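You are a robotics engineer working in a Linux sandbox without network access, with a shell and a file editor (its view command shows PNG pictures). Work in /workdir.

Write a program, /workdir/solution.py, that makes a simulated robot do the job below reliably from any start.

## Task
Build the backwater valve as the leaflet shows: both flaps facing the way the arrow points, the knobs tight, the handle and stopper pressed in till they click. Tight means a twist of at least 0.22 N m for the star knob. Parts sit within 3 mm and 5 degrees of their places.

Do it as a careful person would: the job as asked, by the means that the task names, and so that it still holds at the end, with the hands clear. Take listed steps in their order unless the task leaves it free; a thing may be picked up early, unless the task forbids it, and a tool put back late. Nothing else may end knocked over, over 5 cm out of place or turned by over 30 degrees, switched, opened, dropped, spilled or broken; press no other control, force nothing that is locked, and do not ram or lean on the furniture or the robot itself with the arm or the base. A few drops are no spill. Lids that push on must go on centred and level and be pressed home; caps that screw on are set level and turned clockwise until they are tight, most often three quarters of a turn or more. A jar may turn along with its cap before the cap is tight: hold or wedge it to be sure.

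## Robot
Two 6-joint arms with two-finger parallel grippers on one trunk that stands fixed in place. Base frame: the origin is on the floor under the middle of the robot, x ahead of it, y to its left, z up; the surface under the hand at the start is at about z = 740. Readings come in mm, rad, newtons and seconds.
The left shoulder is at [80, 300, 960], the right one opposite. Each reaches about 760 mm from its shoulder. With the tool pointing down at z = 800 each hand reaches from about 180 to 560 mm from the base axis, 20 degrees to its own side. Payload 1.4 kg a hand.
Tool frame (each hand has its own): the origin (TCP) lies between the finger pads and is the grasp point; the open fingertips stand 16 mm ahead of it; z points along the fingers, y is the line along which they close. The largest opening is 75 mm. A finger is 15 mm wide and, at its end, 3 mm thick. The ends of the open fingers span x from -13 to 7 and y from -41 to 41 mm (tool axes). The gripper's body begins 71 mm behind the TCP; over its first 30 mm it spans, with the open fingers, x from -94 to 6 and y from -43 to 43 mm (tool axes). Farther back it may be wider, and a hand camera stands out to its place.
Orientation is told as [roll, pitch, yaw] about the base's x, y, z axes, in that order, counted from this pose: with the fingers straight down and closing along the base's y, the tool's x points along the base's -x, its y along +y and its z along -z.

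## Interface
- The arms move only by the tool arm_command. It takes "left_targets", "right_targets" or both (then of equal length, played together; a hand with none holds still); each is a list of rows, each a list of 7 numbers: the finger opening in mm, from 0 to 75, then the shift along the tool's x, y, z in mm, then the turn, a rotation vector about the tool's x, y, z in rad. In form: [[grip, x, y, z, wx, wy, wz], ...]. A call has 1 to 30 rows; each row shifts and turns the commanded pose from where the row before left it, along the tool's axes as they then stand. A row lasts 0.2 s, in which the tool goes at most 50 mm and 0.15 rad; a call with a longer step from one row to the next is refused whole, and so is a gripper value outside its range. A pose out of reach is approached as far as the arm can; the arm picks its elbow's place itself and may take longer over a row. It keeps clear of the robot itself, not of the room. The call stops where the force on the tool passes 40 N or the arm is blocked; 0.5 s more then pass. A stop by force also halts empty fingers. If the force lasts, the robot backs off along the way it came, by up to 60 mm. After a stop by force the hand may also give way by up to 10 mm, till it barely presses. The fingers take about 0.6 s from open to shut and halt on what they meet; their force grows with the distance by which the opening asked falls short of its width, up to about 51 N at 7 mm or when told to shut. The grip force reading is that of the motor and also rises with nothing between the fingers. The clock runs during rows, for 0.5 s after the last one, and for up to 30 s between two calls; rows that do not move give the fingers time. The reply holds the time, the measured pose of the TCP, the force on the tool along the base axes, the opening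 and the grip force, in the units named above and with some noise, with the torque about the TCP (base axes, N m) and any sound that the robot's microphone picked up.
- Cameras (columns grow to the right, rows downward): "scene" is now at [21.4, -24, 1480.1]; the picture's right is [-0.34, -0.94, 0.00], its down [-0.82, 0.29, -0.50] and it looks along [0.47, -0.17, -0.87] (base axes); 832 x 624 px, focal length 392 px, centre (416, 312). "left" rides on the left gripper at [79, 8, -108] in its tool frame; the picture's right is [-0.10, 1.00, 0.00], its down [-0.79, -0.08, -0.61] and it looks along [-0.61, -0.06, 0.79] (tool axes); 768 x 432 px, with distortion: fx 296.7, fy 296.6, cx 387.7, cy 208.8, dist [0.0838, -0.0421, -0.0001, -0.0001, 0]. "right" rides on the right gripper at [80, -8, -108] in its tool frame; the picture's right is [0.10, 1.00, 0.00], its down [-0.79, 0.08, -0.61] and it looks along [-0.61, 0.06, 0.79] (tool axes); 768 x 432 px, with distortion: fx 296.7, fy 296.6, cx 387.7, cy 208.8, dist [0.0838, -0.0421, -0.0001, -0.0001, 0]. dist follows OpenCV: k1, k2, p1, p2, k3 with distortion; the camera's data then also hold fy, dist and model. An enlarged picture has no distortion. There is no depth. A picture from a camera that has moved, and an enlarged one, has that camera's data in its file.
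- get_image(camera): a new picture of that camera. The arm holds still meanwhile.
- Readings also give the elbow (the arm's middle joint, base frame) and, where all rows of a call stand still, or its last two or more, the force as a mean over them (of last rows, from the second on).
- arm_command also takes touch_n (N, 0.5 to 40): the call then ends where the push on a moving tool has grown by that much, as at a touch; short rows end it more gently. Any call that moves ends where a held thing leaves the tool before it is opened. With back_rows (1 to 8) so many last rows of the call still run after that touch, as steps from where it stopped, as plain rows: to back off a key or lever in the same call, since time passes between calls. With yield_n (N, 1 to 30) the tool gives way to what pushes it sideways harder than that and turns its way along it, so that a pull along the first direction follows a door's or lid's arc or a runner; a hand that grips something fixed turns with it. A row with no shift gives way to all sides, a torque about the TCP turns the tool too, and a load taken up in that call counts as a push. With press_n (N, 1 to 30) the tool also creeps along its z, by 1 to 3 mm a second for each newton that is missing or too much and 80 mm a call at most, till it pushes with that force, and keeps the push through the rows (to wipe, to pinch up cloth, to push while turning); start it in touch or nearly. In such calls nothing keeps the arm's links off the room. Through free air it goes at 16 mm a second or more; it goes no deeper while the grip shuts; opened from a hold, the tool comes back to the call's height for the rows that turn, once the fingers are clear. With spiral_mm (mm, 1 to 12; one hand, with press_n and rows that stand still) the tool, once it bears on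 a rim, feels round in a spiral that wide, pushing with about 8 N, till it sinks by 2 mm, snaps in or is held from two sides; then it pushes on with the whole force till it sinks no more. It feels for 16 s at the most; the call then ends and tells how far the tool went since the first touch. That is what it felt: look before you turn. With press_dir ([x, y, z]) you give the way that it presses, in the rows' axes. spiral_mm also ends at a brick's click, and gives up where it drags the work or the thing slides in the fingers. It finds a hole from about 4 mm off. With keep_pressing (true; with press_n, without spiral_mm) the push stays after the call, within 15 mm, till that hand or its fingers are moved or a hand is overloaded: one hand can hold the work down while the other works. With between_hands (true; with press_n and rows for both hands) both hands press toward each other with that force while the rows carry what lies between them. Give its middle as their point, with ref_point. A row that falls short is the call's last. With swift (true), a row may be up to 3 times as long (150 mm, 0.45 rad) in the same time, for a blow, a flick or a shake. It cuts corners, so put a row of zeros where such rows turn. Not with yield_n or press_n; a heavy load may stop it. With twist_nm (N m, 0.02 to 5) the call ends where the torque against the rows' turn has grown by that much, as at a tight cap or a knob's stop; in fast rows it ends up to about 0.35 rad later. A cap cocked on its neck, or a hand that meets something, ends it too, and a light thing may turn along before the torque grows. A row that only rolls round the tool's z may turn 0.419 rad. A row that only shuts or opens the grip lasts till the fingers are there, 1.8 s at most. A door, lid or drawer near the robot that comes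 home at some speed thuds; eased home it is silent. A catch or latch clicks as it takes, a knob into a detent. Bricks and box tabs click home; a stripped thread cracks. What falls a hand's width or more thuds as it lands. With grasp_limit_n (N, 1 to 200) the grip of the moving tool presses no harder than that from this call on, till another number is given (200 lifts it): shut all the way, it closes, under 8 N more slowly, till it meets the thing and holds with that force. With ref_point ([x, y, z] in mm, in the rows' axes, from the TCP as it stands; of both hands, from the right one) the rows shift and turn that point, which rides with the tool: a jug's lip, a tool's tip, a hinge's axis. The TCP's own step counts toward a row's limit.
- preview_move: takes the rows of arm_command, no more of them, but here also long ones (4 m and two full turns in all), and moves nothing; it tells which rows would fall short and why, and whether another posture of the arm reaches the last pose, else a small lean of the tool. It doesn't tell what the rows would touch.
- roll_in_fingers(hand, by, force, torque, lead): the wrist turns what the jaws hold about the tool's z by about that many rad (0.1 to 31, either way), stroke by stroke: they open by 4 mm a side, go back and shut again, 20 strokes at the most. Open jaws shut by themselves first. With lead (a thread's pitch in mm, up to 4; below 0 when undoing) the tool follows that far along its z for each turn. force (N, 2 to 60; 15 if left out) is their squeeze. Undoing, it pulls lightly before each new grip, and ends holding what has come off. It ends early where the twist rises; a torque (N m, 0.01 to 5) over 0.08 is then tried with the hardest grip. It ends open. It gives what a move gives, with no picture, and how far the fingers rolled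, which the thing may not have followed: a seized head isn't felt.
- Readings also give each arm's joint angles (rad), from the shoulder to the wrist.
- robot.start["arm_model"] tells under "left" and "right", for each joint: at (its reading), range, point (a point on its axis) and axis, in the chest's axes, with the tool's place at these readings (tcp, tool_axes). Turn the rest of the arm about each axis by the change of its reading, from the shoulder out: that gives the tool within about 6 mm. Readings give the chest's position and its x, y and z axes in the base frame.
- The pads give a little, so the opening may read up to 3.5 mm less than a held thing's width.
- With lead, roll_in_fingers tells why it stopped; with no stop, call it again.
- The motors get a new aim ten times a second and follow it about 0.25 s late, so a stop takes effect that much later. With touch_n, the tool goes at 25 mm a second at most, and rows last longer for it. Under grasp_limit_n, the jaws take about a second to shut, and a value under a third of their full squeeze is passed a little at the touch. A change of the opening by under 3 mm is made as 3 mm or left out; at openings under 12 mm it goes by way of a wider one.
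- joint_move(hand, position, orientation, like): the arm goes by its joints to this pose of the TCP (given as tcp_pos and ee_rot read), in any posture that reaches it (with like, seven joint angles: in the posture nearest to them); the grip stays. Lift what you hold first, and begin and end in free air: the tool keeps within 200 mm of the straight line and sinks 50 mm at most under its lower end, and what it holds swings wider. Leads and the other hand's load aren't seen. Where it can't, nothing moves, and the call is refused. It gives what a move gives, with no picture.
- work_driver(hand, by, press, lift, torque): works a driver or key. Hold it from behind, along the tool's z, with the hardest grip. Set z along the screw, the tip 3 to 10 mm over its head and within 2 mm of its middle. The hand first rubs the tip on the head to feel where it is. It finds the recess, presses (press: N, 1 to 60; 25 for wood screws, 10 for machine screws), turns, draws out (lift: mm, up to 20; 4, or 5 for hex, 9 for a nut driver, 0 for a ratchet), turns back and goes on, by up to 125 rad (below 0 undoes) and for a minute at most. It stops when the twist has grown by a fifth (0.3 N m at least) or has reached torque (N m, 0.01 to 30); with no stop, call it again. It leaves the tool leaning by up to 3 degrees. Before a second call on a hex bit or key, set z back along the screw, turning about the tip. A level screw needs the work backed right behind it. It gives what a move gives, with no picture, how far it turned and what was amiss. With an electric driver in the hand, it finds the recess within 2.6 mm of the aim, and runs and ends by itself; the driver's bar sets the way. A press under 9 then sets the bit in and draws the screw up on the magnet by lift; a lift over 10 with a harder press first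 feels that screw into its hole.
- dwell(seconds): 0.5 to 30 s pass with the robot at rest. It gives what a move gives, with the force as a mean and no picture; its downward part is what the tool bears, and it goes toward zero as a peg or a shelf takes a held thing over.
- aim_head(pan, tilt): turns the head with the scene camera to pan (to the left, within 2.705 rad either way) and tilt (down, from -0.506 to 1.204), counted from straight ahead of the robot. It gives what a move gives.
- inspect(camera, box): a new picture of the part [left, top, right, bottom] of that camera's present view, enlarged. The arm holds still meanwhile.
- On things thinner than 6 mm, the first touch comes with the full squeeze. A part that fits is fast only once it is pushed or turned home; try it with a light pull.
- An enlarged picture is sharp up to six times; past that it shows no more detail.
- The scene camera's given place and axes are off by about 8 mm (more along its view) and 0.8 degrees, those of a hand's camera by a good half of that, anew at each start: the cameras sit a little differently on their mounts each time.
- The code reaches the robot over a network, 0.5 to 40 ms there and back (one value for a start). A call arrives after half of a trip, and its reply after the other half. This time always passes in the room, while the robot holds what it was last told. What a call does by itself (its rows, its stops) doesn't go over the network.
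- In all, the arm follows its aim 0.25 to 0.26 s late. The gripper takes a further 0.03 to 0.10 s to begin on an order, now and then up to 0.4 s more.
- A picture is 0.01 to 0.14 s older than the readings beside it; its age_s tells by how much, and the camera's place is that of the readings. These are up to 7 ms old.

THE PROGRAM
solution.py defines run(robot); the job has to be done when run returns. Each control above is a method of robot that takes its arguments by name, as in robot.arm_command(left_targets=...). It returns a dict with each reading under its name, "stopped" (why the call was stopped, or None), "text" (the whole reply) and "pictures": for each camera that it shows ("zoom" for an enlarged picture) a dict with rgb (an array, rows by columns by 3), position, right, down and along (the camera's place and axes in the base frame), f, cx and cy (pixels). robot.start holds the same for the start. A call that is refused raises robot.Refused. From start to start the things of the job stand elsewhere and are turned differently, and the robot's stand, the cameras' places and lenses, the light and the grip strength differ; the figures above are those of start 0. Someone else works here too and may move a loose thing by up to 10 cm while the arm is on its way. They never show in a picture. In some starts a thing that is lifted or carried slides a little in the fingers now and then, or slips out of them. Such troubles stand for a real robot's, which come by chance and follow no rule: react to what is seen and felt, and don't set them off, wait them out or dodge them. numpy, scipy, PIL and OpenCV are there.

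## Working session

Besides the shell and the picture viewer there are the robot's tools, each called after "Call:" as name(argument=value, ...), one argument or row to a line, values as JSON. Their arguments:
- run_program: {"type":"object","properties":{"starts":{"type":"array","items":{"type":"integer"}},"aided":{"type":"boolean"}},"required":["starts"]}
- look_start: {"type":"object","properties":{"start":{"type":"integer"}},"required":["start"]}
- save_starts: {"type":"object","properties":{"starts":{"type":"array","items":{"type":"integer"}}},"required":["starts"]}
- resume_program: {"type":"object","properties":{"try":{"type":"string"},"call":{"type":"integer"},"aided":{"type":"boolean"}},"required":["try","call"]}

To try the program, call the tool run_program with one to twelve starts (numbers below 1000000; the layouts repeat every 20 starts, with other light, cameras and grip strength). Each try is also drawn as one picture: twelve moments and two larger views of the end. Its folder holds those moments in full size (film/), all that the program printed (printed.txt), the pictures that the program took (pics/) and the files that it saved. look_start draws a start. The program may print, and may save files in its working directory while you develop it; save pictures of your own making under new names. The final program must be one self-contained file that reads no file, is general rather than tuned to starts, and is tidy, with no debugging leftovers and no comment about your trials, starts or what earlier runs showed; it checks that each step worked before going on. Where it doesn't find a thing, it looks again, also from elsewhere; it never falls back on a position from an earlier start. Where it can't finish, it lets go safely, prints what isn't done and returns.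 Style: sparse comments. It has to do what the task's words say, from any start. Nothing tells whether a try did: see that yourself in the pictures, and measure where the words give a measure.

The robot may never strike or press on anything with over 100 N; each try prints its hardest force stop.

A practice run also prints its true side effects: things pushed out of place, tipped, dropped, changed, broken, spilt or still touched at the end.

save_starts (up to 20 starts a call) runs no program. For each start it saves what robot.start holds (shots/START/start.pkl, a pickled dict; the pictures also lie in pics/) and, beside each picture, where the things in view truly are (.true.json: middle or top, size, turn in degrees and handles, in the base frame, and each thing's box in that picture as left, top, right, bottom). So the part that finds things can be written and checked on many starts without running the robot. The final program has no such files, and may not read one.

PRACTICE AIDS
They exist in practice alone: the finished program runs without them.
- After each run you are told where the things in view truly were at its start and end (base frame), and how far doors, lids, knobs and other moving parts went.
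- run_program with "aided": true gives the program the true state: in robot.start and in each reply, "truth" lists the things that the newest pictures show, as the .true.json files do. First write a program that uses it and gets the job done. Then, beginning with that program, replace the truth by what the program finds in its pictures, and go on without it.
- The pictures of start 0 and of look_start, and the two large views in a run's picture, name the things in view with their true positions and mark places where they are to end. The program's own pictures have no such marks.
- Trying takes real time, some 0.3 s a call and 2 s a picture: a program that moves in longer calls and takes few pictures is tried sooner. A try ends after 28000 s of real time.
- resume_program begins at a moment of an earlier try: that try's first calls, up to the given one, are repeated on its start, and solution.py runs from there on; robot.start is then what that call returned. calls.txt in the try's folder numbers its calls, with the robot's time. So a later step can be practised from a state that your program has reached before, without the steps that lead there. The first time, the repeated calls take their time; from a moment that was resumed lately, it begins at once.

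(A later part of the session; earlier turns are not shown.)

```bash
cd /workdir && cat src/geo.py src/arm.py
```

```text
import collections
import contextlib
import copy
import functools
import itertools
import math

import cv2
import numpy as np
from scipy import ndimage
from scipy.spatial import ConvexHull
from scipy.spatial.transform import Rotation

# ---------------------------------------------------------------- geometry (mm, rad)

UP = np.array([0.0, 0.0, 1.0])
DOWN_POSE = np.diag([-1.0, 1.0, -1.0])
rad, deg, inv = math.radians, math.degrees, np.linalg.inv


def vec(*a):
    return np.array(a, float)


def unit(v):
    return v / max(np.linalg.norm(v), 1e-12)


def wrap(a, period=2 * math.pi):
    return (a + period / 2) % period - period / 2


def rot(w):
    return cv2.Rodrigues(np.asarray(w, float).reshape(3, 1))[0]


def rotvec(R):
    return Rotation.from_matrix(np.array(R[:3, :3])).as_rotvec()


def rx(a):
    c, s = math.cos(a), math.sin(a)
    return np.array([[1, 0, 0], [0, c, -s], [0, s, c]])


def ry(a):
    c, s = math.cos(a), math.sin(a)
    return np.array([[c, 0, s], [0, 1, 0], [-s, 0, c]])


def rz(a):
    c, s = math.cos(a), math.sin(a)
    return np.array([[c, -s, 0], [s, c, 0], [0, 0, 1]])


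def pose(p=(0, 0, 0), R=None):
    T = np.eye(4)
    T[:3, 3] = p
    if R is not None:
        T[:3, :3] = R
    return T


def apply(T, P):
    return np.asarray(P, float) @ T[:3, :3].T + T[:3, 3]


def shifted(T, d):
    T = T.copy()
    T[..., :3, 3] += d
    return T


def turned(T, R, about):
    return pose(about + R @ (T[:3, 3] - about), R @ T[:3, :3])


def twisted(T, x, centre):
    return shifted(turned(T, rot(x[3:]), centre), x[:3])


def twist_between(A, B, centre):
    """The x with which twisted(A, x, centre) is B."""
    D = B @ inv(A)
    return np.r_[apply(D, centre) - centre, rotvec(D)]


def yaw_of(T):
    return math.atan2(T[1, 0], T[0, 0])


def tilt_of(T):
    return math.acos(min(1.0, max(-1.0, T[2, 2])))


def gap(A, B):
    return np.linalg.norm(A[:3, 3] - B[:3, 3]), np.linalg.norm(rotvec(A[:3, :3].T @ B[:3, :3]))


def blend(A, B, s):
    return pose(A[:3, 3] + s * (B[:3, 3] - A[:3, 3]), A[:3, :3] @ rot(s * rotvec(A[:3, :3].T @ B[:3, :3])))


def tool_axes(yaw, lean=0.0, side=0.0):
    """Fingers down, leaning forward by lean and to the left by side, then turned by yaw."""
    return rz(yaw) @ ry(-lean) @ rx(side) @ DOWN_POSE


# ---------------------------------------------------------------- arm kinematics

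UPPER, FORE, WRIST, FORE_BEND = 264.0, 252.25, 74.0, 0.2402
WRIST_IN_TOOL = vec(-44.0, 0.0, -166.3)


class Kinematics:
    """Joints: heading, shoulder, elbow, wrist pitch, wrist yaw (0 straight), roll; signs as on the right arm."""

    def __init__(self, start, hand):
        model = start["arm_model"][hand]
        points = np.array(model["point"])
        self.base = vec(points[0, 0], points[0, 1], points[1, 2] + start["chest position"][2])
        self.offset = float(np.linalg.norm(points[1, :2] - points[0, :2]))
        self.sign = 1.0 if hand == "right" else -1.0
        limits = np.array(model["range"])
        ends = np.array([self.from_reading(limits[:, k]) for k in (0, 1)])
        self.low, self.high = ends.min(0), ends.max(0)
        self.low[2] = FORE_BEND

    def from_reading(self, a):
        s = self.sign
        return vec(s * a[0], a[1], a[3], a[4], s * (a[5] - math.pi / 2), s * a[6])

    def margin(self, q):
        """In rad; a tenth also stands for 10 mm short of the full stretch."""
        stretch = (UPPER + FORE) / 800 * (q[..., 2] - FORE_BEND) ** 2
        return np.minimum(np.minimum(q - self.low, self.high - q).min(-1), stretch)

    def chain(self, q):
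        """Shoulder, elbow, wrist pitch and wrist points, and the tool's pose."""
        H = rz(q[0])
        pts = [self.base + H[:, 0] * self.offset]
        for length, a in ((UPPER, q[1]), (FORE, q[1] + q[2] - FORE_BEND), (WRIST, q[1] + q[2] + q[3])):
            pts.append(pts[-1] + H @ vec(math.sin(a), 0, math.cos(a)) * length)
        R = H @ ry(q[1] + q[2] + q[3]) @ rx(q[4]) @ rz(q[5])
        return np.array(pts), pose(pts[-1] - R @ WRIST_IN_TOOL, R)

    def forward(self, q):
        return self.chain(q)[1]

    def solve(self, T):
        """Joints for tool poses, and how far (rad) they stay from their limits; below 0 when out of reach."""
        R = T[..., :3, :3]
        x, y, z = np.moveaxis(T[..., :3, 3] + R @ WRIST_IN_TOOL - self.base, -1, 0)
        heading = np.arctan2(y, x)
        c, s = np.cos(heading), np.sin(heading)
        across = c[..., None] * R[..., 1, :] - s[..., None] * R[..., 0, :]
        pitch = np.arctan2(c * R[..., 0, 2] + s * R[..., 1, 2], R[..., 2, 2]) % (2 * math.pi)
        r, z = np.hypot(x, y) - self.offset - WRIST * np.sin(pitch), z - WRIST * np.cos(pitch)
        d = np.hypot(r, z)
        bend = np.arccos(np.clip((d * d - UPPER ** 2 - FORE ** 2) / (2 * UPPER * FORE), -1, 1))
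        shoulder = np.arctan2(r, z) - np.arctan2(FORE * np.sin(bend), UPPER + FORE * np.cos(bend))
        q = np.stack([heading, shoulder, bend + FORE_BEND, wrap(pitch - shoulder - bend - FORE_BEND),
                      -np.arcsin(np.clip(across[..., 2], -1, 1)), np.arctan2(across[..., 0], across[..., 1])], -1)
        return q, np.where(d > UPPER + FORE, (UPPER + FORE - d) / 100, self.margin(q))

    def levers(self, q, point):
        """How a point of the tool moves (mm) per rad of each joint."""
        return np.array([apply(self.forward(q + d), point) - apply(self.forward(q - d), point) for d in np.eye(6) / 2000]) * 1000

    def load(self, q):
        """Rough torques (N m) that the arm's own weight puts on its joints."""
        pts, T = self.chain(q)
        at = np.array([*(pts[:-1] + pts[1:]) / 2, pts[3], apply(T, (-40, 0, -100))])
        weight = vec(13.7, 9.8, 4.4, 3.9, 6.9) / 1000
        carried, moment = np.cumsum(weight[::-1])[::-1], np.cumsum((at * weight[:, None])[::-1], 0)[::-1]
        arm = moment - pts[[0, 1, 2, 3, 3]] * carried[:, None]
        across = vec(-math.sin(q[0]), math.cos(q[0]), 0)
        axes = np.array([across, across, across, T[:3, :3] @ rz(-q[5])[:, 0], T[:3, 2]])
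        return np.r_[0.0, axes[:, 1] * arm[:, 0] - axes[:, 0] * arm[:, 1]]


# ---------------------------------------------------------------- arms and cameras

HANDS = ("left", "right")
STAND = Shape().box(-300, 164, -430, 430, 0, 925, False).box(-120, 90, -90, 90, 900, 1560, False)
SHELF = Shape().box(-60, 153, -403, 403, 890, 915, False)
# Expected sizes of an arm's errors: joint offsets, sag, play, and where it stands from the work.
ERROR_SIZES = np.r_[[0.03] * 5, 0.06, 1e-6, 0.001, 0.002, 0.004, 0.006, 0.006, 1e-6, 0.004, 0.004, 0.004, 0.004, 0.015,
                    15, 15, 1.5, 0.003, 0.003, 0.015]
SHARPEST = 4.0  # pixels per mm worth having
LEVERS = vec(600, 600, 450, 300, 230, 170)
SPRINGS = vec(250, 250, 250, 15, 15, 15) * 1000  # N mm per rad
BACK_OFF = 60.0


class Trouble(Exception):
    """A step that did not work."""


class Thing:
    def __init__(self, name, shape, T):
        self.name, self.shape, self.T = name, shape, T
        self.view = self.home = None

    def corners(self):
        return apply(self.T, np.concatenate(self.shape.corners))

    def middle(self):
        return apply(self.T, sum(self.shape.bounds) / 2)


class Camera:
    def __init__(self, cell, name):
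        self.cell, self.name = cell, name
        self.wide = cell.robot.start["pictures"][name]

    def sight(self, T=None):
        """An empty view from where the camera is, or from T."""
        view = copy.copy(self.blank)
        view.T, view.blocks = self.pose() if T is None else T, self.cell.blocks(self.name)
        return view

    def blank(self):
        return View(self.wide)

    def look(self, points=None, margin=0.0):
        """A new picture: the whole, or the part that holds the points and a margin (mm) round them."""
        box = None if points is None else self.box(np.atleast_2d(points), margin)
        if box is None:
            picture = self.cell.call("get_image", camera=self.name)["pictures"][self.name]
        else:
            picture = self.cell.call("inspect", camera=self.name, box=box)["pictures"]["zoom"]
        view = View(picture, self.pose())
        view.blocks = self.cell.blocks(self.name)
        return view

    def box(self, points, margin):
        view = self.sight()
        depth = apply(inv(view.T), points)[:, 2:]
        if depth.min() < 30:
            return None
        uv, pad = view.project(points), margin * view.f / depth
        low, high = np.clip((uv - pad).min(0), 0, view.size), np.clip((uv + pad).max(0), 0, view.size)
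        share = max(((high - low) / view.size).max(), 1 / 6, view.f / depth.mean() / SHARPEST)
        if share > 0.85:
            return None
        size = np.round(view.size * share)
        corner = np.round(np.clip((low + high - size) / 2, 0, view.size - size))
        return [int(v) for v in (*corner, *(corner + size))]


class Head(Camera):
    def __init__(self, cell):
        super().__init__(cell, "scene")
        self.given, self.fix = camera_pose(self.wide), np.eye(4)
        self.home = self.angles = tuple(cell.robot.start["head pan, tilt"])

    def pose(self):
        return self.given @ self.fix

    def turn(self, pan, tilt):
        if (pan, tilt) != self.angles:
            self.cell.call("aim_head", pan=float(pan), tilt=float(tilt))
            self.angles = (pan, tilt)
            self.given = camera_pose(self.cell.call("get_image", camera="scene")["pictures"]["scene"])


class Arm(Camera):
    """Poses are true ones, unless they are called read or aim: those are as the motors tell them."""

    def __init__(self, cell, hand):
        super().__init__(cell, hand)
        self.kin = Kinematics(cell.robot.start, hand)
        self.take(cell.robot.start)
        self.aim, self.grip = self.read, OPEN
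        self.errors, self.sightings = np.zeros(len(ERROR_SIZES)), []
        self.mount = self.mount_prior = inv(self.read) @ camera_pose(self.wide)
        self.mount_sizes = vec(4, 4, 4, 0.007, 0.007, 0.007)
        self.held, self.hold, self.grasp, self.taken, self.local = None, None, np.eye(4), np.eye(4), np.eye(4)
        self.sure = None
        self.rest = self.folded(1.2)

    def folded(self, outward, forward=0.0):
        """A posture that keeps the hand high over all that may stand on the bench."""
        return vec(-outward * self.kin.sign, forward - 0.3, 1.7 - forward, 1.2, 0, 0)

    def take(self, reply):
        h = self.name
        if h + "_tcp_pos" in reply:
            self.read = pose(reply[h + "_tcp_pos"], Rotation.from_euler("xyz", reply[h + "_ee_rot"]).as_matrix() @ DOWN_POSE)
            self.q = self.kin.solve(self.read)[0]
            self.opening = float(reply[h + "_opening"])
            self.force, self.torque = vec(*reply[h + "_contact_force"]), vec(*reply[h + "_ft_torque"])

    # ---- what the joints' errors do

    def bend(self, q, e):
        load = self.kin.load(q)
        return e[:6] + e[6:12] * load + e[12:18] * np.tanh(load / 0.1)

    def footing(self, e):
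        """Where the arm stands, with the correction that holds near its present posture."""
        return self.local @ twisted(np.eye(4), e[18:24], self.kin.base)

    def place(self, q=None, errors=None):
        q, e = self.q if q is None else q, self.errors if errors is None else errors
        return self.footing(e) @ self.kin.forward(q + self.bend(q, e))

    def pose(self):
        return self.place() @ self.mount

    def joints_for(self, T):
        """The motors' angles for a tool pose, and their margin from the limits."""
        true, margin = self.kin.solve(inv(self.footing(self.errors)) @ T)
        if margin < -0.4:
            return true, margin
        q = true - self.bend(true - self.errors[:6], self.errors)
        return q, min(self.kin.margin(q), margin + 0.05 if true[2] > FORE_BEND else margin)

    def margins(self, T):
        """The same margin, roughly, for many poses."""
        q, margin = self.kin.solve(inv(self.footing(self.errors)) @ T)
        motors = self.kin.margin(q - self.bend(vec(0, 0.7, 1.1, 0.6, 0, 0), self.errors))
        return np.where(q[..., 2] > FORE_BEND, np.minimum(motors, margin + 0.05), margin)

    def aim_for(self, T, force=None, at=None):
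        """With a force: the aim at which the springy joints push so at a point, while the tool is held at T."""
        q = self.joints_for(T)[0]
        if force is not None:
            q = q + self.kin.levers(q, apply(inv(T), at)) @ force / SPRINGS
        return self.kin.forward(np.clip(q, self.kin.low + 0.005, self.kin.high - 0.005))

    def learn(self, T, fit):
        """Takes in how a thing known to be at T was seen from here; the fit turns about the tool."""
        slop = np.diag(vec(0.7, 0.7, 0.7, 0.002, 0.002, 0.002) ** 2)
        weight = np.linalg.cholesky(np.linalg.inv(2 * fit.spread() + slop)).T
        self.sightings.append((self.q, T @ inv(fit.T) @ self.pose(), weight))
        sizes = np.r_[ERROR_SIZES, self.mount_sizes]

        def misfit(x):
            out, mount = [x / sizes], twisted(self.mount_prior, x[-6:], TIPS)
            for q, camera, weight in self.sightings:
                tool = self.place(q, x)
                r = weight @ twist_between(camera, tool @ mount, tool[:3, 3])
                out.append(r / (1 + r @ r / 25) ** 0.25)
            return np.concatenate(out)

        x, steps = np.r_[self.errors, twist_between(self.mount_prior, self.mount, TIPS)], np.diag(sizes / 100)
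        for _ in range(3):
            r = misfit(x)
            x = x - steps @ np.linalg.lstsq(np.array([misfit(x + d) - r for d in steps]).T, r, rcond=None)[0]
        self.errors, self.mount = x[:-6], twisted(self.mount_prior, x[-6:], TIPS)

    # ---- room

    def shape(self, opening=None, camera=True):
        opening = self.opening if opening is None else opening
        return hand_shape(self.name if camera else None, 2 * round(opening / 2))

    def links(self, q):
        """The shoulder, the elbow, the forearm's two ends, the wrist, and the motor that stands out there."""
        q = q + self.errors[:6]
        shoulder, elbow, pitch, wrist = self.kin.chain(q)[0] + self.errors[18:21]
        inward = [(rz(q[0]) @ ry(q[1:k].sum()))[:, 0] for k in (3, 4)]
        return np.array([shoulder, elbow, elbow - 60 * inward[0], pitch, wrist, wrist - 58 * inward[1]])

    def bodies(self, q=None, opening=None):
        q = self.q if q is None else q
        return [(self.shape(opening), self.place(q)), (link_shape(self.links(q)), np.eye(4))]

    def blocks(self, q):
        hand, links = self.bodies(q)
        return {self.name: (*hand, 2.5 if self.sightings else 12.0), self.name + " arm": (*links, 5.0)}

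    def room(self, q, obstacles, opening=None, load=None):
        """How far the arm, its hand and a load (points in tool axes) stay from the obstacles and the table."""
        hand, balls = self.shape(opening).cloud, link_balls(self.links(q))
        points = np.r_[apply(self.place(q), hand if load is None else np.r_[hand, load]), balls[:, :3]]
        radius = np.r_[np.zeros(len(points) - len(balls)), balls[:, 3]]
        return min([(points[:, 2] - radius).min() - TABLE] +
                   [shape.clearance(apply(inv(T), points), radius) for shape, T in obstacles])

    def room_at(self, T, obstacles, opening=None, load=None):
        q, margin = self.joints_for(T)
        return self.room(q, obstacles, opening, load) if margin > -0.015 else -100.0

    def way_out(self, T, obstacles, opening=None):
        """The direction in which the open hand is best drawn back from this pose, and the room it has there."""
        ways = [unit(up * UP - T[:3, 2]) for up in (1, 0, 9)]
        ways += [unit(way + 0.45 * rz(a)[:, 0]) for way in ways[::2] for a in np.arange(8) * math.pi / 4]
        best = (ways[0], -math.inf)
        for way in ways:
            room = math.inf
            for by, more in ((BACK_OFF, -4), (30, 0), (12, 1)):
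                room = min(room, self.room_at(shifted(T, by * way), obstacles, opening) + more) if room > max(best[1], 0) else room
            best = max(best, (way, room), key=lambda option: option[1])
            if best[1] > 4.5:
                break
        return best

    def route(self, goal, want, slope):
        """Corners of a path in joint angles whose room grows by slope from both ends to want."""
        obstacles, rng = self.cell.obstacles(self), self.cell.rng
        load = apply(self.grasp, self.held.shape.cloud) if self.held else None
        ends = [(q, self.room(q, obstacles, None, load) - 1.5) for q in (self.q, goal)]

        def length(a, b):
            return np.linalg.norm((b - a) * LEVERS, axis=-1)

        def advance(a, b):
            """How far, as a share, the way from a to b is free."""
            done, good, total = 0.0, 0.0, length(a, b) + 1e-6
            while good < 1:
                q = a + (b - a) * min(1.0, done / total)
                spare = self.room(q, obstacles, None, load) - min(want, *(r + slope * length(q, e) for e, r in ends))
                if spare < 0:
                    break
                good, done = min(1.0, done / total), done + spare + 10
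            return good

        def shortened(path):
            for _ in range(25 * (len(path) > 2)):
                i, j = sorted(rng.choice(len(path) - 1, 2, replace=False))
                a, b = (path[k] + (path[k + 1] - path[k]) * rng.choice([s, rng.random()]) for k, s in ((i, 0), (j, 1)))
                new = path[:i + 1] + [a, b] + path[j + 1:]
                new = [q for q, after in zip(new, new[1:]) if length(q, after) > 1e-6] + [goal]
                if sum(map(length, new, new[1:])) + 60 * len(new) < sum(map(length, path, path[1:])) + 60 * len(path) and advance(a, b) == 1:
                    path = new
                if len(path) < 3:
                    break
            return path

        if advance(self.q, goal) == 1:
            return [self.q, goal]
        trees = ([[self.q]], [[goal]])
        for k in range(800):
            tree, other = trees[k % 2], trees[1 - k % 2]
            branch = tree[int(rng.random() ** 0.7 * len(tree))]
            step = (rng.normal(size=6) + vec(0, -0.6, 0, 0, 0, 0)) * rng.uniform(0.08, 0.4)
            step = np.clip(branch[-1] + step, self.kin.low + 0.06, self.kin.high - 0.06) - branch[-1]
            share = advance(branch[-1], branch[-1] + step)
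            if share > 0.3:
                tree.append(branch + [branch[-1] + step * share])
                meet = min(other, key=lambda b: length(b[-1], tree[-1][-1]))
                if advance(tree[-1][-1], meet[-1]) == 1:
                    path = tree[-1] + meet[::-1]
                    return shortened(path[::-1] if k % 2 else path)

    # ---- moving

    def send(self, aims, grips=None, **options):
        """Returns why the move was cut short, if it was."""
        rows, last = [], self.aim
        for aim, grip in zip(aims, grips or [self.grip] * len(aims)):
            d, a = gap(last, aim)
            n = int(max(d / 48, a / 0.147)) + 1
            rows, last = rows + [(grip, blend(last, aim, k / n)) for k in range(1, n + 1)], aim
        for k in range(0, len(rows), 30):
            grips, part = zip(*rows[k:k + 30])
            steps = [inv(a) @ b for a, b in zip((self.aim, *part), part)]
            targets = [[float(v) for v in (grip, *D[:3, 3], *rotvec(D))] for grip, D in zip(grips, steps)]
            reply = self.cell.call("arm_command", **{self.name + "_targets": targets}, **options)
            self.aim = self.read if reply["stopped"] or "out of reach" in reply["text"] else part[-1]
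            if reply["stopped"]:
                return reply["stopped"]

    def travel(self, goal, want=25.0):
        """To a tool pose or to joint angles, round what is in the way."""
        self.local, self.sure = np.eye(4), None
        if goal.ndim == 2:
            goal, margin = self.joints_for(goal)
            if margin < -0.03:
                raise Trouble(f"out of the {self.name} arm's reach")
        path = self.route(goal, want, 0.2) or self.route(goal, want / 2, 0.05)
        if not path:
            raise Trouble(f"no clear way for the {self.name} arm")
        self.aim, aims = self.read, []
        stride, swing = (28, 0.085) if self.held else (44, 0.13)
        for a, b in zip(path, path[1:]):
            n = 1
            while True:
                poses = [self.kin.forward(a + (b - a) * s * s * (3 - 2 * s)) for s in np.linspace(0, 1, n + 1)]
                over = max(max(d / stride, t / swing) for d, t in map(gap, poses, poses[1:]))
                if over <= 1:
                    break
                n = max(n + 1, int(n * over))
            aims += poses[1:]
        stop = self.send(aims + aims[-1:])
        if stop:
            raise Trouble(f"the {self.name} arm was stopped on its way: {stop}")

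    def glide(self, T, speed=80.0, **options):
        """In a straight line, at this speed (mm/s)."""
        start, goal = self.aim, self.aim_for(T)
        (d, a), way = gap(start, goal), goal[:3, 3] - start[:3, 3]
        n = math.ceil(max(d / (0.2 * speed), a / min(0.12, 0.0012 * speed), 0.5))
        stop = self.send([blend(start, goal, k / n) for k in range(1, n + 1)] + [goal], **options)
        if stop and "on the row's line" in stop:
            self.aim = blend(start, goal, np.clip((self.read - start)[:3, 3] @ way / (d * d + 1e-6), 0, 1))
        return stop

    def settle(self, T, within, points=(TIPS, (0, 0, -30)), tries=4, most=25.0):
        """Takes out what the soft joints leave of a move, as it shows at these points (tool axes); returns what is left."""
        goal = self.aim_for(T)
        for k in range(tries + 1):
            off = np.linalg.norm((apply(self.read, points) - apply(goal, points)) * (1, 1, 0.5), axis=1).max()
            if off < within or off > most or k == tries or np.linalg.norm(self.force) > 12:
                self.aim = blend(goal, self.read, 0.5)
                return off
            self.aim = blend(goal, self.read, 0.7 if k else 1.0)
            if self.send([goal, goal]):
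                return math.inf

    def fingers(self, opening):
        self.grip = float(np.clip(opening, 0, OPEN))
        self.send([self.aim] * 2)

    def retire(self):
        if np.abs(self.q - self.rest).max() > 0.1:
            self.travel(self.rest)


class Cell:
    """The robot and what is known of the things round it."""

    def __init__(self, robot):
        self.robot, self.things, self.heard, self.rng = robot, {}, "", np.random.default_rng(0)
        self.arms = [Arm(self, hand) for hand in HANDS]
        self.head = Head(self)

    def call(self, tool, **arguments):
        try:
            reply = getattr(self.robot, tool)(**arguments)
        except self.robot.Refused as why:
            raise Trouble(f"the robot refused a call: {why}")
        self.heard += " ".join(line for line in reply["text"].splitlines() if "heard" in line)
        for arm in self.arms:
            arm.take(reply)
        for arm in self.arms:
            if arm.held and arm.opening < arm.hold.width - 4.5:
                lost, arm.held = self.things.pop(arm.held.name), None
                raise Trouble(f"the {lost.name} slipped out of the fingers")
            if arm.held:
                arm.held.T = arm.place() @ arm.grasp
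        return reply

    def other(self, arm):
        return self.arms[arm is self.arms[0]]

    def obstacles(self, arm=None, without=()):
        """With an arm: what it has to keep clear of now. Without: what stands on the bench."""
        skip = [*without, *([arm.held] if arm else [a.held for a in self.arms])]
        found = [(STAND, np.eye(4))] + [(t.shape, t.T) for t in self.things.values() if t not in skip]
        return found + (self.other(arm).bodies() if arm else [])

    def blocks(self, camera):
        found = {"shelf": (SHELF, np.eye(4), 5.0), **{t.name: (t.shape, t.T, 0.5) for t in self.things.values()}}
        for arm in self.arms:
            found.update({arm.name: (arm.shape(camera=False), arm.place(), 1.5)} if arm.name == camera else arm.blocks(arm.q))
        return found
```

```bash
cd /workdir && cat src/act.py
```

```text
# ---------------------------------------------------------------- handling things

ARM_SLOP, GRASP_SLOP = stiffness((2, 2, 2, 0.006, 0.006, 0.006)), vec(2.5, 0.6, 2.5, 0.012, 0.06, 0.012)
ALONG_PADS = vec(1, 0, 1, 0, 1, 0)
HEAD_SURE = stiffness((0.3, 0.3, 0.3, 0.001, 0.001, 0.001))
RUB = 2.5  # N
ON_BENCH, IN_HAND = (8, 8, 2.5, 0.01, 0.01, 0.1), (5, 5, 5, 0.02, 0.02, 0.02)


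def in_series(*infos):
    """The information that is left when the errors of several measurements add up."""
    return np.linalg.inv(sum(np.linalg.inv(info + stiffness((100, 100, 100, 1, 1, 1))) for info in infos))


def sideways_doubt(info, points, centre):
    """How far (mm, one sigma) these points may be off sideways."""
    J = np.array([np.r_[axis, np.cross(p - centre, axis)] for p in points for axis in np.eye(3)[:2]])
    return math.sqrt(((J @ np.linalg.inv(info)) * J).sum(1).max())


def grasp_slop(arm, scale=1.0):
    spread, axis = np.linalg.inv(stiffness(GRASP_SLOP * (1 + (scale - 1) * ALONG_PADS), arm.place()[:3, :3])), arm.held.T[:3, 2]
    spread[3:, 3:] += kind_of(arm.held.shape).spin ** 2 * np.outer(axis, axis)
    return np.linalg.inv(spread)


def between_pads(arm, grasp):
    """The nearest grasp that lies flat between the pads."""
    ideal = inv(arm.hold.T)
    return twisted(ideal, twist_between(ideal, grasp, TIPS) * ALONG_PADS, TIPS)


def edge_on(thing, view):
    return thing.shape is GATE and abs(unit(thing.middle() - view.T[:3, 3]) @ thing.T[:3, 0]) < 0.25


class Hands(Bench):
    def __init__(self, robot):
        super().__init__(robot)
        self.valve, self.built = BODY, ["body"]

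    def holder(self, thing):
        return next((arm for arm in self.arms if arm.held is thing), None)

    # ---- measuring

    def spot(self, arm, thing, loose):
        """Fits a thing that this hand does not hold in its view; returns its pose if it is there."""
        view = arm.look(thing.corners(), 14).without(thing.name)
        fit = find_edges(thing.shape, thing.T, [view], loose)
        if fit.support > 0.4 and coloured(SORTS[thing.name], fit.T, view, 0.3):
            return fit.T

    def regard(self, arm, view=None):
        """Finds how the held thing sits in the fingers; returns how sure that is."""
        thing, tool = arm.held, arm.place()
        if edge_on(thing, arm.sight()):
            return grasp_slop(arm)
        view = (view or arm.look(thing.corners(), 15)).without(thing.name)
        fits = [find_edges(thing.shape, tool @ arm.taken, [view], grasp_slop(arm, scale), apply(tool, TIPS)) for scale in (1, 3)]
        slid = fits[1].support > fits[0].support + 0.08 and fits[1].count > 60
        fit = fits[slid]
        seen = fit.support > 0.3 and fit.count > 30
        if seen:
            thing.T, arm.grasp = fit.T, inv(tool) @ fit.T
            arm.taken = between_pads(arm, arm.grasp) if slid else arm.taken
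        return fit.info * seen + grasp_slop(arm)

    def set_by_valve(self, arm, view, centre):
        """Corrects an arm, and its view, by how the valve shows; returns how sure that is."""
        prior = ARM_SLOP if arm.sure is None else arm.sure
        fit = find_edges(self.valve, self.body.T, [view.without(*self.built)], prior, centre)
        if fit.support < 0.45:
            return prior
        change = self.body.T @ inv(fit.T)
        view.T, arm.local = change @ view.T, change @ arm.local
        return fit.info + ARM_SLOP

    def gauge(self, arm, lead, watcher):
        """Finds where the held thing truly is against the valve; lead is its points that matter."""
        thing, centre = arm.held, apply(arm.place(), TIPS)
        points = apply(thing.T, lead)
        focus = np.r_[thing.corners(), points - 20 * UP]
        view = arm.look(focus, 45)
        in_hand, at_valve = self.regard(arm, view), self.set_by_valve(arm, view, centre)
        thing.T = T = arm.place() @ arm.grasp
        info = in_series(in_hand, at_valve)
        for camera in filter(None, (watcher, self.head)):
            gain = in_series(camera.sight().without(thing.name).information(thing.shape, T, centre), HEAD_SURE)
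            gain = gain * (not edge_on(thing, camera.sight()))
            if camera is watcher or sideways_doubt(info + gain, points, centre) < sideways_doubt(info, points, centre) - 0.06:
                view, sure = camera.look(focus, 50), HEAD_SURE
                if camera is watcher:
                    sure = watcher.sure = self.set_by_valve(watcher, view, centre)
                view = view.without(thing.name)
                fit = find_edges(thing.shape, thing.T, [view], in_series(info, sure) / 2, centre, spacing=4)
                if camera is watcher and edge_on(thing, arm.sight()):
                    slid = find_edges(thing.shape, thing.T, [view], in_series(info, sure, grasp_slop(arm, 3)), centre, spacing=4)
                    fit = slid if slid.support > fit.support + 0.08 else fit
                if fit.support > 0.4:
                    thing.T, info = fit.T, info + in_series(fit.info, sure)
        slid_by = np.linalg.solve(in_hand, in_series(in_hand, at_valve) @ twist_between(T, thing.T, centre))
        arm.grasp = inv(arm.place()) @ twisted(T, slid_by, centre)
        arm.taken = between_pads(arm, arm.grasp)
        arm.grasp = arm.taken if edge_on(thing, arm.sight()) else arm.grasp
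        arm.local = thing.T @ inv(arm.place() @ arm.grasp) @ arm.local

    def post_watcher(self, arm, poses, lead):
        """Sends the free hand to where its camera best adds to this one's view of the held thing."""
        watcher, thing, centre = self.other(arm), arm.held, apply(arm.place(), TIPS)

        def information(view, known=0):
            return in_series(view.without(thing.name).information(thing.shape, thing.T, centre) * (not edge_on(thing, view)) + known,
                             view.without(*self.built).information(self.valve, self.body.T, centre) + ARM_SLOP)

        def doubt(q):
            return sideways_doubt(known + information(watcher.sight(watcher.place(q) @ watcher.mount)), thing.corners(), centre)

        known = information(arm.sight(), grasp_slop(arm))
        obstacles = self.obstacles(watcher) + [b for P in poses for b in arm.bodies(arm.joints_for(P @ inv(arm.grasp))[0], OPEN)]
        for q in sorted(self.near_views(watcher, apply(poses[1], lead).mean(0), 180, 0.1, obstacles, 45, 40), key=doubt)[:3]:
            with contextlib.suppress(Trouble):
                watcher.travel(q, 40)
                return watcher

    # ---- taking and laying

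    def reach_to(self, arm, T, speed):
        start = arm.place()
        if arm.glide(T, speed, touch_n=14) or arm.settle(T, 1.2) > 6:
            arm.aim = arm.read
            arm.glide(start)
            raise Trouble(f"the {arm.name} hand met something")

    def clasp(self, arm, thing, grip):
        arm.fingers(0)
        if not -4.5 < arm.opening - grip.width < 3:
            arm.fingers(grip.opening)
            raise Trouble(f"the {thing.name} was not gripped")
        arm.held, arm.hold, thing.view = thing, grip._replace(width=arm.opening + 0.5), None
        arm.grasp = arm.taken = between_pads(arm, inv(arm.place()) @ thing.T)

    def unhand(self, arm, spare=None):
        thing, arm.held = arm.held, None
        arm.fingers(arm.hold.width + (spare or kind_of(thing.shape).spare))

    def draw_back(self, arm):
        arm.aim = arm.read
        arm.glide(shifted(arm.place(), 50 * arm.way_out(arm.place(), self.obstacles())[0]))

    def grab(self, thing, arm, grip):
        """Closes the hand on a thing where it is; tells whether it was still near enough to the plan for that."""
        planned = thing.T
        self.other(arm).retire()
        arm.fingers(grip.opening)
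        way, _ = arm.way_out(planned @ grip.T, self.obstacles(), grip.opening)
        arm.travel(shifted(planned @ grip.T, BACK_OFF * way))
        for by in (25, 0):
            T = self.spot(arm, thing, ON_BENCH)
            if T is None:
                del self.things[thing.name]
                raise Trouble(f"the {thing.name} is not where it was")
            thing.T = T
            if gap(planned @ grip.T, T @ grip.T)[0] > 12 or arm.joints_for(T @ grip.T)[1] < 0:
                return False
            self.reach_to(arm, shifted(T @ grip.T, by * way), 60 if by else 25)
        self.clasp(arm, thing, grip)
        return True

    def take(self, thing, arm, grip):
        if self.grab(thing, arm, grip):
            thing.home = thing.T if thing.home is None else thing.home
            way, _ = arm.way_out(arm.place(), self.obstacles())
            T = shifted(arm.place(), lift_off(arm, thing, arm.place(), way, self.obstacles())[0])
            if arm.glide(T, 50):
                raise Trouble(f"the {thing.name} does not come free")
            arm.settle(T, 4, tries=2)
            self.regard(arm)

    def lay(self, arm, P):
        thing = arm.held
        arm.travel(shifted(P, kind_of(thing.shape).lift * UP) @ inv(arm.grasp))
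        self.regard(arm)
        arm.glide(shifted(P, 8 * UP) @ inv(arm.grasp), 40, touch_n=14)
        arm.glide(shifted(P, -3 * UP) @ inv(arm.grasp), 12, touch_n=6)
        self.unhand(arm)
        thing.T = P
        self.draw_back(arm)
        T = self.spot(arm, thing, ON_BENCH)
        if T is None:
            del self.things[thing.name]
            raise Trouble(f"the {thing.name} did not stay where it was laid")
        thing.T = T

    def set_down(self, arm):
        """Lets go of the held thing on any free spot of the bench."""
        (bench, half), obstacles, load = self.top, self.obstacles(arm), apply(arm.grasp, arm.held.shape.cloud)
        for u in self.rng.uniform(-1, 1, (3000, 4)):
            T = pose(apply(bench, (*(u[:2] * half), 0)), tool_axes(math.pi * u[2], 0.6 + 0.6 * u[3]))
            T = shifted(T, (TABLE + 30 - apply(T, load)[:, 2].min()) * UP)
            if self.margin(apply(T, load)).min() > 120 and arm.room_at(T, obstacles, None, load) > 29:
                arm.travel(T)
                arm.glide(shifted(T, -34 * UP), 15, touch_n=6)
                self.unhand(arm)
                return self.draw_back(arm)

    def hand_over(self, giver, P, taker, grip):
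        thing = giver.held
        taker.retire()
        giver.travel(P @ inv(giver.grasp))
        self.regard(giver)
        taker.fingers(grip.opening)
        taker.travel(backed(thing.T @ grip.T, 60, 0))
        try:
            for by in (25, 0):
                T = self.spot(taker, thing, IN_HAND)
                if T is None:
                    raise Trouble(f"the {taker.name} hand's camera does not make out the {thing.name}")
                taker.local = thing.T @ inv(T) @ taker.local
                self.reach_to(taker, backed(thing.T @ grip.T, by, 0), 60 if by else 25)
            self.clasp(taker, thing, grip)
        except Trouble:
            taker.glide(backed(taker.place(), 45, 0), 50)
            raise
        self.unhand(giver, 20)
        giver.glide(backed(giver.place(), 60, 0))
        giver.retire()
        self.regard(taker)

    def bring(self, thing, goals):
        """Gets the thing into a hold from which it can reach a goal; returns the arm and that goal's poses."""
        for _ in range(10):
            (what, *step), arm = Planner(self, thing, goals).solve()[0], self.holder(thing)
            if what == "put":
                return arm, step[0]
            if what == "take":
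                self.take(thing, *step)
            elif what == "lay":
                self.lay(arm, *step)
            else:
                self.hand_over(arm, *step)
        raise Trouble(f"no good hold on the {thing.name}")

    # ---- putting in

    def line_up(self, arm, P, lead, watcher):
        for _ in range(3):
            arm.glide(P @ inv(arm.grasp), 40)
            arm.settle(P @ inv(arm.grasp), 1.0, apply(arm.grasp, lead), 3)
            before = apply(arm.held.T, lead)
            self.gauge(arm, lead, watcher)
            if np.abs(apply(arm.held.T, lead) - before)[:, :2].max() < 0.7:
                break
        arm.settle(P @ inv(arm.grasp), 0.6, apply(arm.grasp, lead), 8)

    def work_in(self, arm, P, force):
        """Bears on the held thing where it has come to rest, and rubs it round in a spiral so that it can slip in."""
        P = shifted(P, (arm.held.T - P)[2, 3] * UP)
        ways = [rz(k * math.pi / 4)[:, 0] * share for k, share in enumerate(np.r_[0, np.linspace(0, 1, 17), [1] * 6, 0.5, 0])]
        aims = [arm.aim_for(shifted(P, way) @ inv(arm.grasp), force * (0.9 * way - UP), P[:3, 3]) for way in ways]
        arm.send(aims + aims[-1:])

    def lower(self, arm, end, short):
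        """Takes the held thing down to the end in growing steps, working it past what it catches on."""
        step, stuck = 6.0, 0
        for _ in range(25):
            high = (arm.held.T - end)[2, 3]
            to = max(high - step, 0)
            arm.glide(shifted(end, to * UP) @ inv(arm.grasp), 20, touch_n=14)
            step, high = 1.6 * step, (arm.held.T - end)[2, 3]
            if high - to > 3.2 and high > short:
                self.work_in(arm, end, RUB * (1 + stuck))
                step, stuck = 6.0, (stuck + 1) * (high - (arm.held.T - end)[2, 3] < 2.5 + stuck)
            elif to == 0 or high - to > 3.2:
                return True
            if stuck == 3:
                break
        return False

    def put(self, thing, goals, lead, short):
        """Lowers the thing from a goal's first pose by way of the second to within short of the third, and holds on."""
        arm, poses = self.bring(thing, goals)
        self.other(arm).retire()
        arm.travel(poses[0] @ inv(arm.grasp))
        watcher = self.post_watcher(arm, poses, lead)
        self.gauge(arm, lead, watcher)
        for _ in range(4):
            self.line_up(arm, poses[1], lead, watcher)
            if self.lower(arm, poses[2], short):
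                self.gauge(arm, lead, watcher)
                off = apply(thing.T, lead) - apply(poses[2], lead)
                if np.linalg.norm(off[:, :2].mean(0)) < 5.5 and off[:, 2].max() < short + 2:
                    return arm, poses
            arm.glide(shifted(poses[1], 3 * UP) @ inv(arm.grasp), 30, touch_n=20)
        raise Trouble(f"the {thing.name} does not go in")

    def leave(self, arm):
        """Takes an open hand off the work, and both arms out of the way."""
        self.draw_back(arm)
        self.other(arm).retire()
        arm.retire()

    def clear_off(self, arm):
        """After a mishap: frees the hand from whatever it is close to, and parks the arm."""
        arm.aim = arm.read
        if not arm.held and arm.grip == 0:
            arm.fingers(arm.opening + 14)
        for _ in range(5):
            load = apply(arm.grasp, arm.held.shape.cloud) if arm.held else None
            if arm.room(arm.q, self.obstacles(arm), None, load) > 20:
                break
            arm.glide(shifted(arm.place(), 30 * UP) if arm.held else backed(arm.place(), 25, 0.5), 40)
        arm.retire()
```

```bash
cd /workdir && cat src/job.py
```

```text
# ---------------------------------------------------------------- the job

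HOLES = np.array([(x, y, 0) for x, y in STUDS])
SHAFT, GATE_FOOT = np.array([(0, 0, 0), (0, 0, 12.0)]), np.array([(0, -62, 0), (0, 62, 0), (0, 0, 40.0)])
LID_LEVEL, KNOB_LEVEL, THREAD_START, PITCH = 3.0, 11.0, 18.0, 1.25
SQUARE = rad(3.3)
SNUG, TIGHT = 0.25, 0.36
PUSHES = (4, 10, 16, 22, 28, 34, 42)


class Job(Hands):
    def __init__(self, robot):
        super().__init__(robot)
        self.done, self.clicked = [], set()

    def at(self, x, y, z, turn=0.0):
        return self.body.T @ pose((x, y, z), rz(turn))

    def loose(self):
        return [name for name in SORTS if name in self.things and name not in self.done and not self.holder(self.things[name])]

    def near(self, thing, seat, high):
        """Whether a thing that no hand holds is at its seat, or up to so far over it."""
        off = thing.T[:3, 3] - seat[:3, 3]
        return not self.holder(thing) and math.hypot(*off[:2]) < 3.5 and -4 < off[2] < high and tilt_of(thing.T) < 0.15

    def valve_views(self, points):
        """Close views of these points on the valve: from the head, then from the hands."""
        yield self.head.look(points, 25)
        for arm in sorted(self.arms, key=lambda arm: math.dist(arm.kin.base, points[0])):
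            for q in [] if arm.held else self.near_views(arm, points.mean(0), 200, 0.6, self.obstacles(arm), 55, 2)[:1]:
                arm.travel(q, 50)
                view = arm.look(np.r_[points, self.at(0, 0, 0)[None, :3, 3]], 70)
                self.set_by_valve(arm, view, points.mean(0))
                arm.retire()
                yield view

    def examine(self, name, seat, play):
        """Looks for a part on or near its seat, and tells whether it sits right; play is how it may shift and turn there."""
        sort, (shift, turn) = SORTS[name], play
        corners, thing = np.concatenate(sort.shape.corners), self.things.pop(name, None) or Thing(name, sort.shape, seat)
        for view in self.valve_views(apply(seat, corners)):
            fit = find_edges(sort.shape, seat, [view], (shift, shift, 6, 0.02, 0.02, turn), keep=5, spacing=3)
            if fit.support > 0.42 and coloured(sort, fit.T, view, 0.4):
                thing.T, self.things[name] = fit.T, thing
                right = pose(seat[:3, 3], rz(yaw_of(fit.T if turn > 0.1 else seat)))
                off = thing.corners() - apply(right, corners)
                level = -5 < off[:, 2].min() and off[:, 2].max() < 2.6
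                if level and np.linalg.norm(off[:, :2], axis=1).max() < 3 and gap(fit.T, right)[1] < SQUARE:
                    thing.T = fit_edges(sort.shape, fit.T, [view], (shift, shift, 0.1, 0.001, 0.001, turn), 3, prior=right, spacing=3).T
                    return True
        return False

    def locate(self, name, seat, play):
        """Brings what is known of the bench up to date, and returns the part."""
        self.park()
        self.forget_views()
        self.scan(self.head, [other for other in self.loose() if self.things[other].T[2, 3] < TABLE + 80])
        self.search(NEEDED)
        if name not in self.things:
            self.examine(name, seat, play)
        if name not in self.things:
            raise Trouble(f"the {name} was not found")
        return self.things[name]

    def check(self, name, seat, play):
        if not self.examine(name, seat, play):
            raise Trouble(f"the {name} does not sit in its place")

    def model_valve(self):
        self.valve = Shape()
        for thing in map(self.things.get, self.built):
            self.valve.add(thing.shape, inv(self.body.T) @ thing.T)

    # ---- parts that are set in

    def set_in(self, name, seat, goals, lead, short, play):
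        thing = self.locate(name, seat, play)
        if not self.near(thing, seat, 2.5):
            arm, poses = self.put(thing, goals, lead, short)
            seat = shifted(poses[-1], (seat[2, 3] - poses[-1][2, 3]) * UP)
            self.unhand(arm)
            self.leave(arm)
        self.check(name, seat, play)

    def fit_gate(self, name, x):
        goals = [((end - FLOOR) / 40, [self.at(x, 0, z) for z in (22, 8, end)]) for end in np.arange(FLOOR, -85, 10.5)]
        self.set_in(name, self.at(x, 0, FLOOR), goals, GATE_FOOT, 25, (0.7, 0.01))

    def fit_cover(self, name, level, release, turns):
        goals = [(0, [self.at(0, 0, z, a) for z in (42, STUD_TOP + 5, release)]) for a in turns]
        self.set_in(name, self.at(0, 0, level), goals, HOLES, 4, (1.5, 0.01))
        self.built.append(name)
        self.model_valve()

    # ---- knobs

    def hold_in_place(self, thing, poses):
        """Grips a part on the valve so that the hand can take it through these poses; returns the arm."""
        for _ in range(3):
            (_, arm, grip), *more = Planner(self, thing, [(0, poses)]).solve(direct=True)
            if self.grab(thing, arm, grip):
                return arm
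        raise Trouble(f"no hold on the {thing.name}")

    def start_thread(self, arm, first, axis):
        """Turns the held knob a little under a light push, and pulls lightly to feel that the thread has it; returns the turn."""
        arm.send([arm.aim_for(turned(first, rz(-a), axis), -RUB * UP, axis) for a in np.linspace(0, 0.4, 6)], twist_nm=SNUG)
        turn = -rotvec(arm.place() @ inv(first))[2]
        T = turned(first, rz(-turn), axis)
        arm.glide(shifted(T, 9 * UP), 30)
        if (arm.place() - T)[2, 3] > 5.8:
            raise Trouble(f"the {arm.held.name} has not caught the thread")
        arm.glide(T, 30)
        arm.held = None
        return turn

    def screw(self, arm, stud):
        """Turns the held knob down stroke by stroke until it is tight, and opens the hand."""
        knob, width, across = arm.held, arm.hold.width, inv(arm.grasp)[:3, 1]
        height = min(knob.T[2, 3] - FLANGE, THREAD_START)
        first = self.at(*stud, height, yaw_of(inv(self.body.T) @ knob.T)) @ inv(arm.grasp)
        askew = (math.atan2(across[1], across[0]) + 0.1) % (FIFTH / 2) - 0.1
        axis, sunk, firm = self.at(*stud, height)[:3, 3], 0.0, 0
        done = self.start_thread(arm, first, axis)

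        def arc(start, end, step):
            T = shifted(first, -min(sunk, height - KNOB_LEVEL) * UP)
            return [arm.aim_for(turned(T, rz(-a), axis)) for a in np.linspace(start, end, int(abs(end - start) / step) + 2)[1:]]

        for _ in range(60):
            aims = arc(done, FIFTH, 0.05 if firm else 0.14)
            stop = arm.send(aims + aims[-1:], twist_nm=TIGHT if firm else SNUG)
            reached = -rotvec(arm.place() @ inv(first))[2]
            sunk += PITCH * (reached - done) / (2 * math.pi)
            knob.T = self.at(*stud, max(height - sunk, KNOB_LEVEL), yaw_of(inv(self.body.T) @ arm.place() @ arm.grasp))
            if stop and "torque" not in stop:
                raise Trouble(f"the {arm.name} arm was stopped at the {knob.name}: {stop}")
            if stop and firm:
                return arm.fingers(width + kind_of(KNOB).spare)
            done, firm = (reached, 2) if stop else (askew, max(firm - 1, 0))
            back = [] if stop else arc(FIFTH, done, 0.14)
            aims = [arm.aim] * 2 + back + (back[-1:] or [arm.aim]) * 3
            arm.send(aims, [width + kind_of(KNOB).spare] * (len(aims) - 2) + [0, 0])
            if not stop:
                arm.grasp, askew = inv(arm.place()) @ knob.T, 0.0
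            if abs(arm.opening - width) > 4:
                del self.things[knob.name]
                raise Trouble(f"the {knob.name} is no longer on its stud")
        raise Trouble(f"the {knob.name} does not get tight")

    def fit_knob(self, name, stud):
        seat, play = self.at(*stud, KNOB_LEVEL), (1.5, 0.3)
        knob = self.locate(name, shifted(seat, 4 * UP), play)
        if self.near(knob, seat, 9):
            arm = self.hold_in_place(knob, [knob.T @ pose(R=rz(-a)) for a in (0, FIFTH / 2, FIFTH)])
        else:
            steps = ((40, 0), (STUD_TOP + 4, 0), (THREAD_START, 0), (KNOB_LEVEL, 0), (KNOB_LEVEL, FIFTH / 2), (KNOB_LEVEL, FIFTH))
            goals = [(0, [self.at(*stud, z, a - turn) for z, turn in steps]) for a in angles(0, 348, 12)]
            arm, poses = self.put(knob, goals, SHAFT, 6)
            self.work_in(arm, poses[2], RUB)
        self.screw(arm, stud)
        self.leave(arm)
        self.check(name, pose(seat[:3, 3], knob.T[:3, :3]), play)

    # ---- parts that click in

    def heard_click(self):
        return any(sound in self.heard for sound in ("click", "snap"))

    def pressing_pose(self, thing, top):
        """An arm and a pose for pressing on a point with shut fingers, with little load on the soft wrist."""
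        options, obstacles = [], self.obstacles(without=[thing])
        for arm, yaw, lean in itertools.product(self.arms, angles(0, 345, 15), angles(-5, 55, 5)):
            R = tool_axes(yaw, lean)
            tip = min((vec(x, 0, 15.5) for x in (-4, 4)), key=lambda tip: R[2] @ tip)
            T = pose(top - R @ tip, R)
            (q, margin), above = arm.joints_for(T), arm.joints_for(shifted(T, 45 * UP))[1]
            if min(margin, above) > 0.08:
                options.append((np.linalg.norm(arm.kin.levers(q, tip)[3:, 2]) / 60 + strain(margin), arm, T))
        for _, arm, T in sorted(options, key=lambda option: option[0]):
            if arm.room_at(shifted(T, -3 * UP), obstacles, 0) > 5:
                return arm, T
        raise Trouble(f"no way found to press on the {thing.name}")

    def press(self, thing, seat):
        """Pushes the part down with shut fingers, harder each time, until it clicks."""
        top = apply(seat, thing.shape.bounds[1] * UP)
        arm, T = self.pressing_pose(thing, top)
        high = max((thing.T - seat)[2, 3], 5) + 6
        self.other(arm).retire()
        arm.fingers(0)
        arm.travel(shifted(T, max(high + 12, 45) * UP))
        self.set_by_valve(arm, arm.look(thing.corners(), 90), top)
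        arm.glide(shifted(T, high * UP), 40)
        arm.settle(shifted(T, high * UP), 1.0)
        arm.glide(T, 20, touch_n=12)
        for force in PUSHES:
            aim = arm.aim_for(T, -force * UP, top)
            if self.heard_click() or arm.send([blend(arm.aim, aim, share) for share in (0.25, 0.5, 0.75, 1, 1)]):
                break
        arm.glide(T, 60)
        arm.glide(shifted(T, 45 * UP), 60)
        arm.retire()

    def fit_plug(self, name, x, depth, turns, play):
        boss = self.things["lid"].T @ pose((x, 0, BOSS_TOP))
        seat = shifted(boss, -depth * UP)
        thing, self.heard = self.locate(name, seat, play), ""
        if not self.near(thing, seat, depth - 3):
            self.clicked.discard(name)
            goals = [(0, [boss @ pose((0, 0, z), rz(a)) for z in (20, 4, 2 - depth)]) for a in turns]
            arm, _ = self.put(thing, goals, SHAFT, 0.4 * depth)
            self.unhand(arm)
            self.draw_back(arm)
        elif len(turns) == 2 and abs(wrap(yaw_of(thing.T) - yaw_of(seat), math.pi)) > 0.7 * SQUARE:
            right = turned(thing.T, rz(wrap(yaw_of(seat) - yaw_of(thing.T), math.pi)), thing.T[:3, 3])
            arm = self.hold_in_place(thing, [thing.T, right])
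            self.regard(arm)
            arm.glide(turned(arm.place(), rz(yaw_of(right) - yaw_of(thing.T)), thing.T[:3, 3]), 30)
            self.unhand(arm)
            self.draw_back(arm)
        if not self.heard_click() and not (name in self.clicked and self.near(thing, seat, 2.5)):
            self.press(thing, seat)
        if self.heard_click():
            self.clicked.add(name)
        self.park()
        self.check(name, seat, play)
        if name not in self.clicked:
            raise Trouble(f"the {name} did not click")

    # ---- the whole

    def steps(self):
        yield from ((name, self.fit_gate, x) for name, x in zip(GATES, SLOTS))
        yield "gasket", self.fit_cover, 0.0, 8.5, (0, math.pi)
        yield "lid", self.fit_cover, LID_LEVEL, LID_LEVEL, (0,)
        yield from ((name, self.fit_knob, stud) for name, stud in zip(KNOBS, STUDS))
        yield "handle", self.fit_plug, LOCK, 31.0, (0, math.pi), (1.5, 0.05)
        yield "stopper", self.fit_plug, TEST, 11.5, angles(0, 345, 15), (1.5, 0.3)

    def recover(self):
        for arm in sorted(self.arms, key=lambda arm: bool(arm.held)) * 2:
            with contextlib.suppress(Trouble):
                self.clear_off(arm)

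    def persist(self, step, *arguments, tries=6):
        for left in reversed(range(tries)):
            try:
                return step(*arguments)
            except Trouble as why:
                if not left:
                    raise
                print(f"{why}; trying again")
                self.recover()

    def number_knobs(self):
        """The knob farthest behind the body goes on first, while no other is in the arm's way."""
        for name, knob in zip(KNOBS, sorted(map(self.things.get, KNOBS), key=lambda knob: -(inv(self.body.T) @ knob.T)[1, 3])):
            knob.name, self.things[name] = name, knob

    def build(self):
        self.persist(self.survey, tries=2)
        self.number_knobs()
        for name, step, *arguments in self.steps():
            if name not in self.done:
                self.persist(step, name, *arguments)
                self.done.append(name)

    def give_up(self):
        """Puts back what a hand holds, or failing that sets it down, and parks the arms."""
        self.recover()
        for thing in [arm.held for arm in self.arms if arm.held]:
            with contextlib.suppress(Trouble):
                self.lay(self.bring(thing, [(0, [shifted(thing.home, kind_of(thing.shape).lift * UP), thing.home])])[0], thing.home)
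        for arm in self.arms:
            if arm.held:
                with contextlib.suppress(Trouble):
                    self.set_down(arm)
        self.recover()


def run(robot):
    job = Job(robot)
    try:
        job.build()
        print("The valve is built.")
    except Trouble as why:
        print(f"Stopped: {why}. Not done: {', '.join(name for name, *_ in job.steps() if name not in job.done)}.")
        job.give_up()
```

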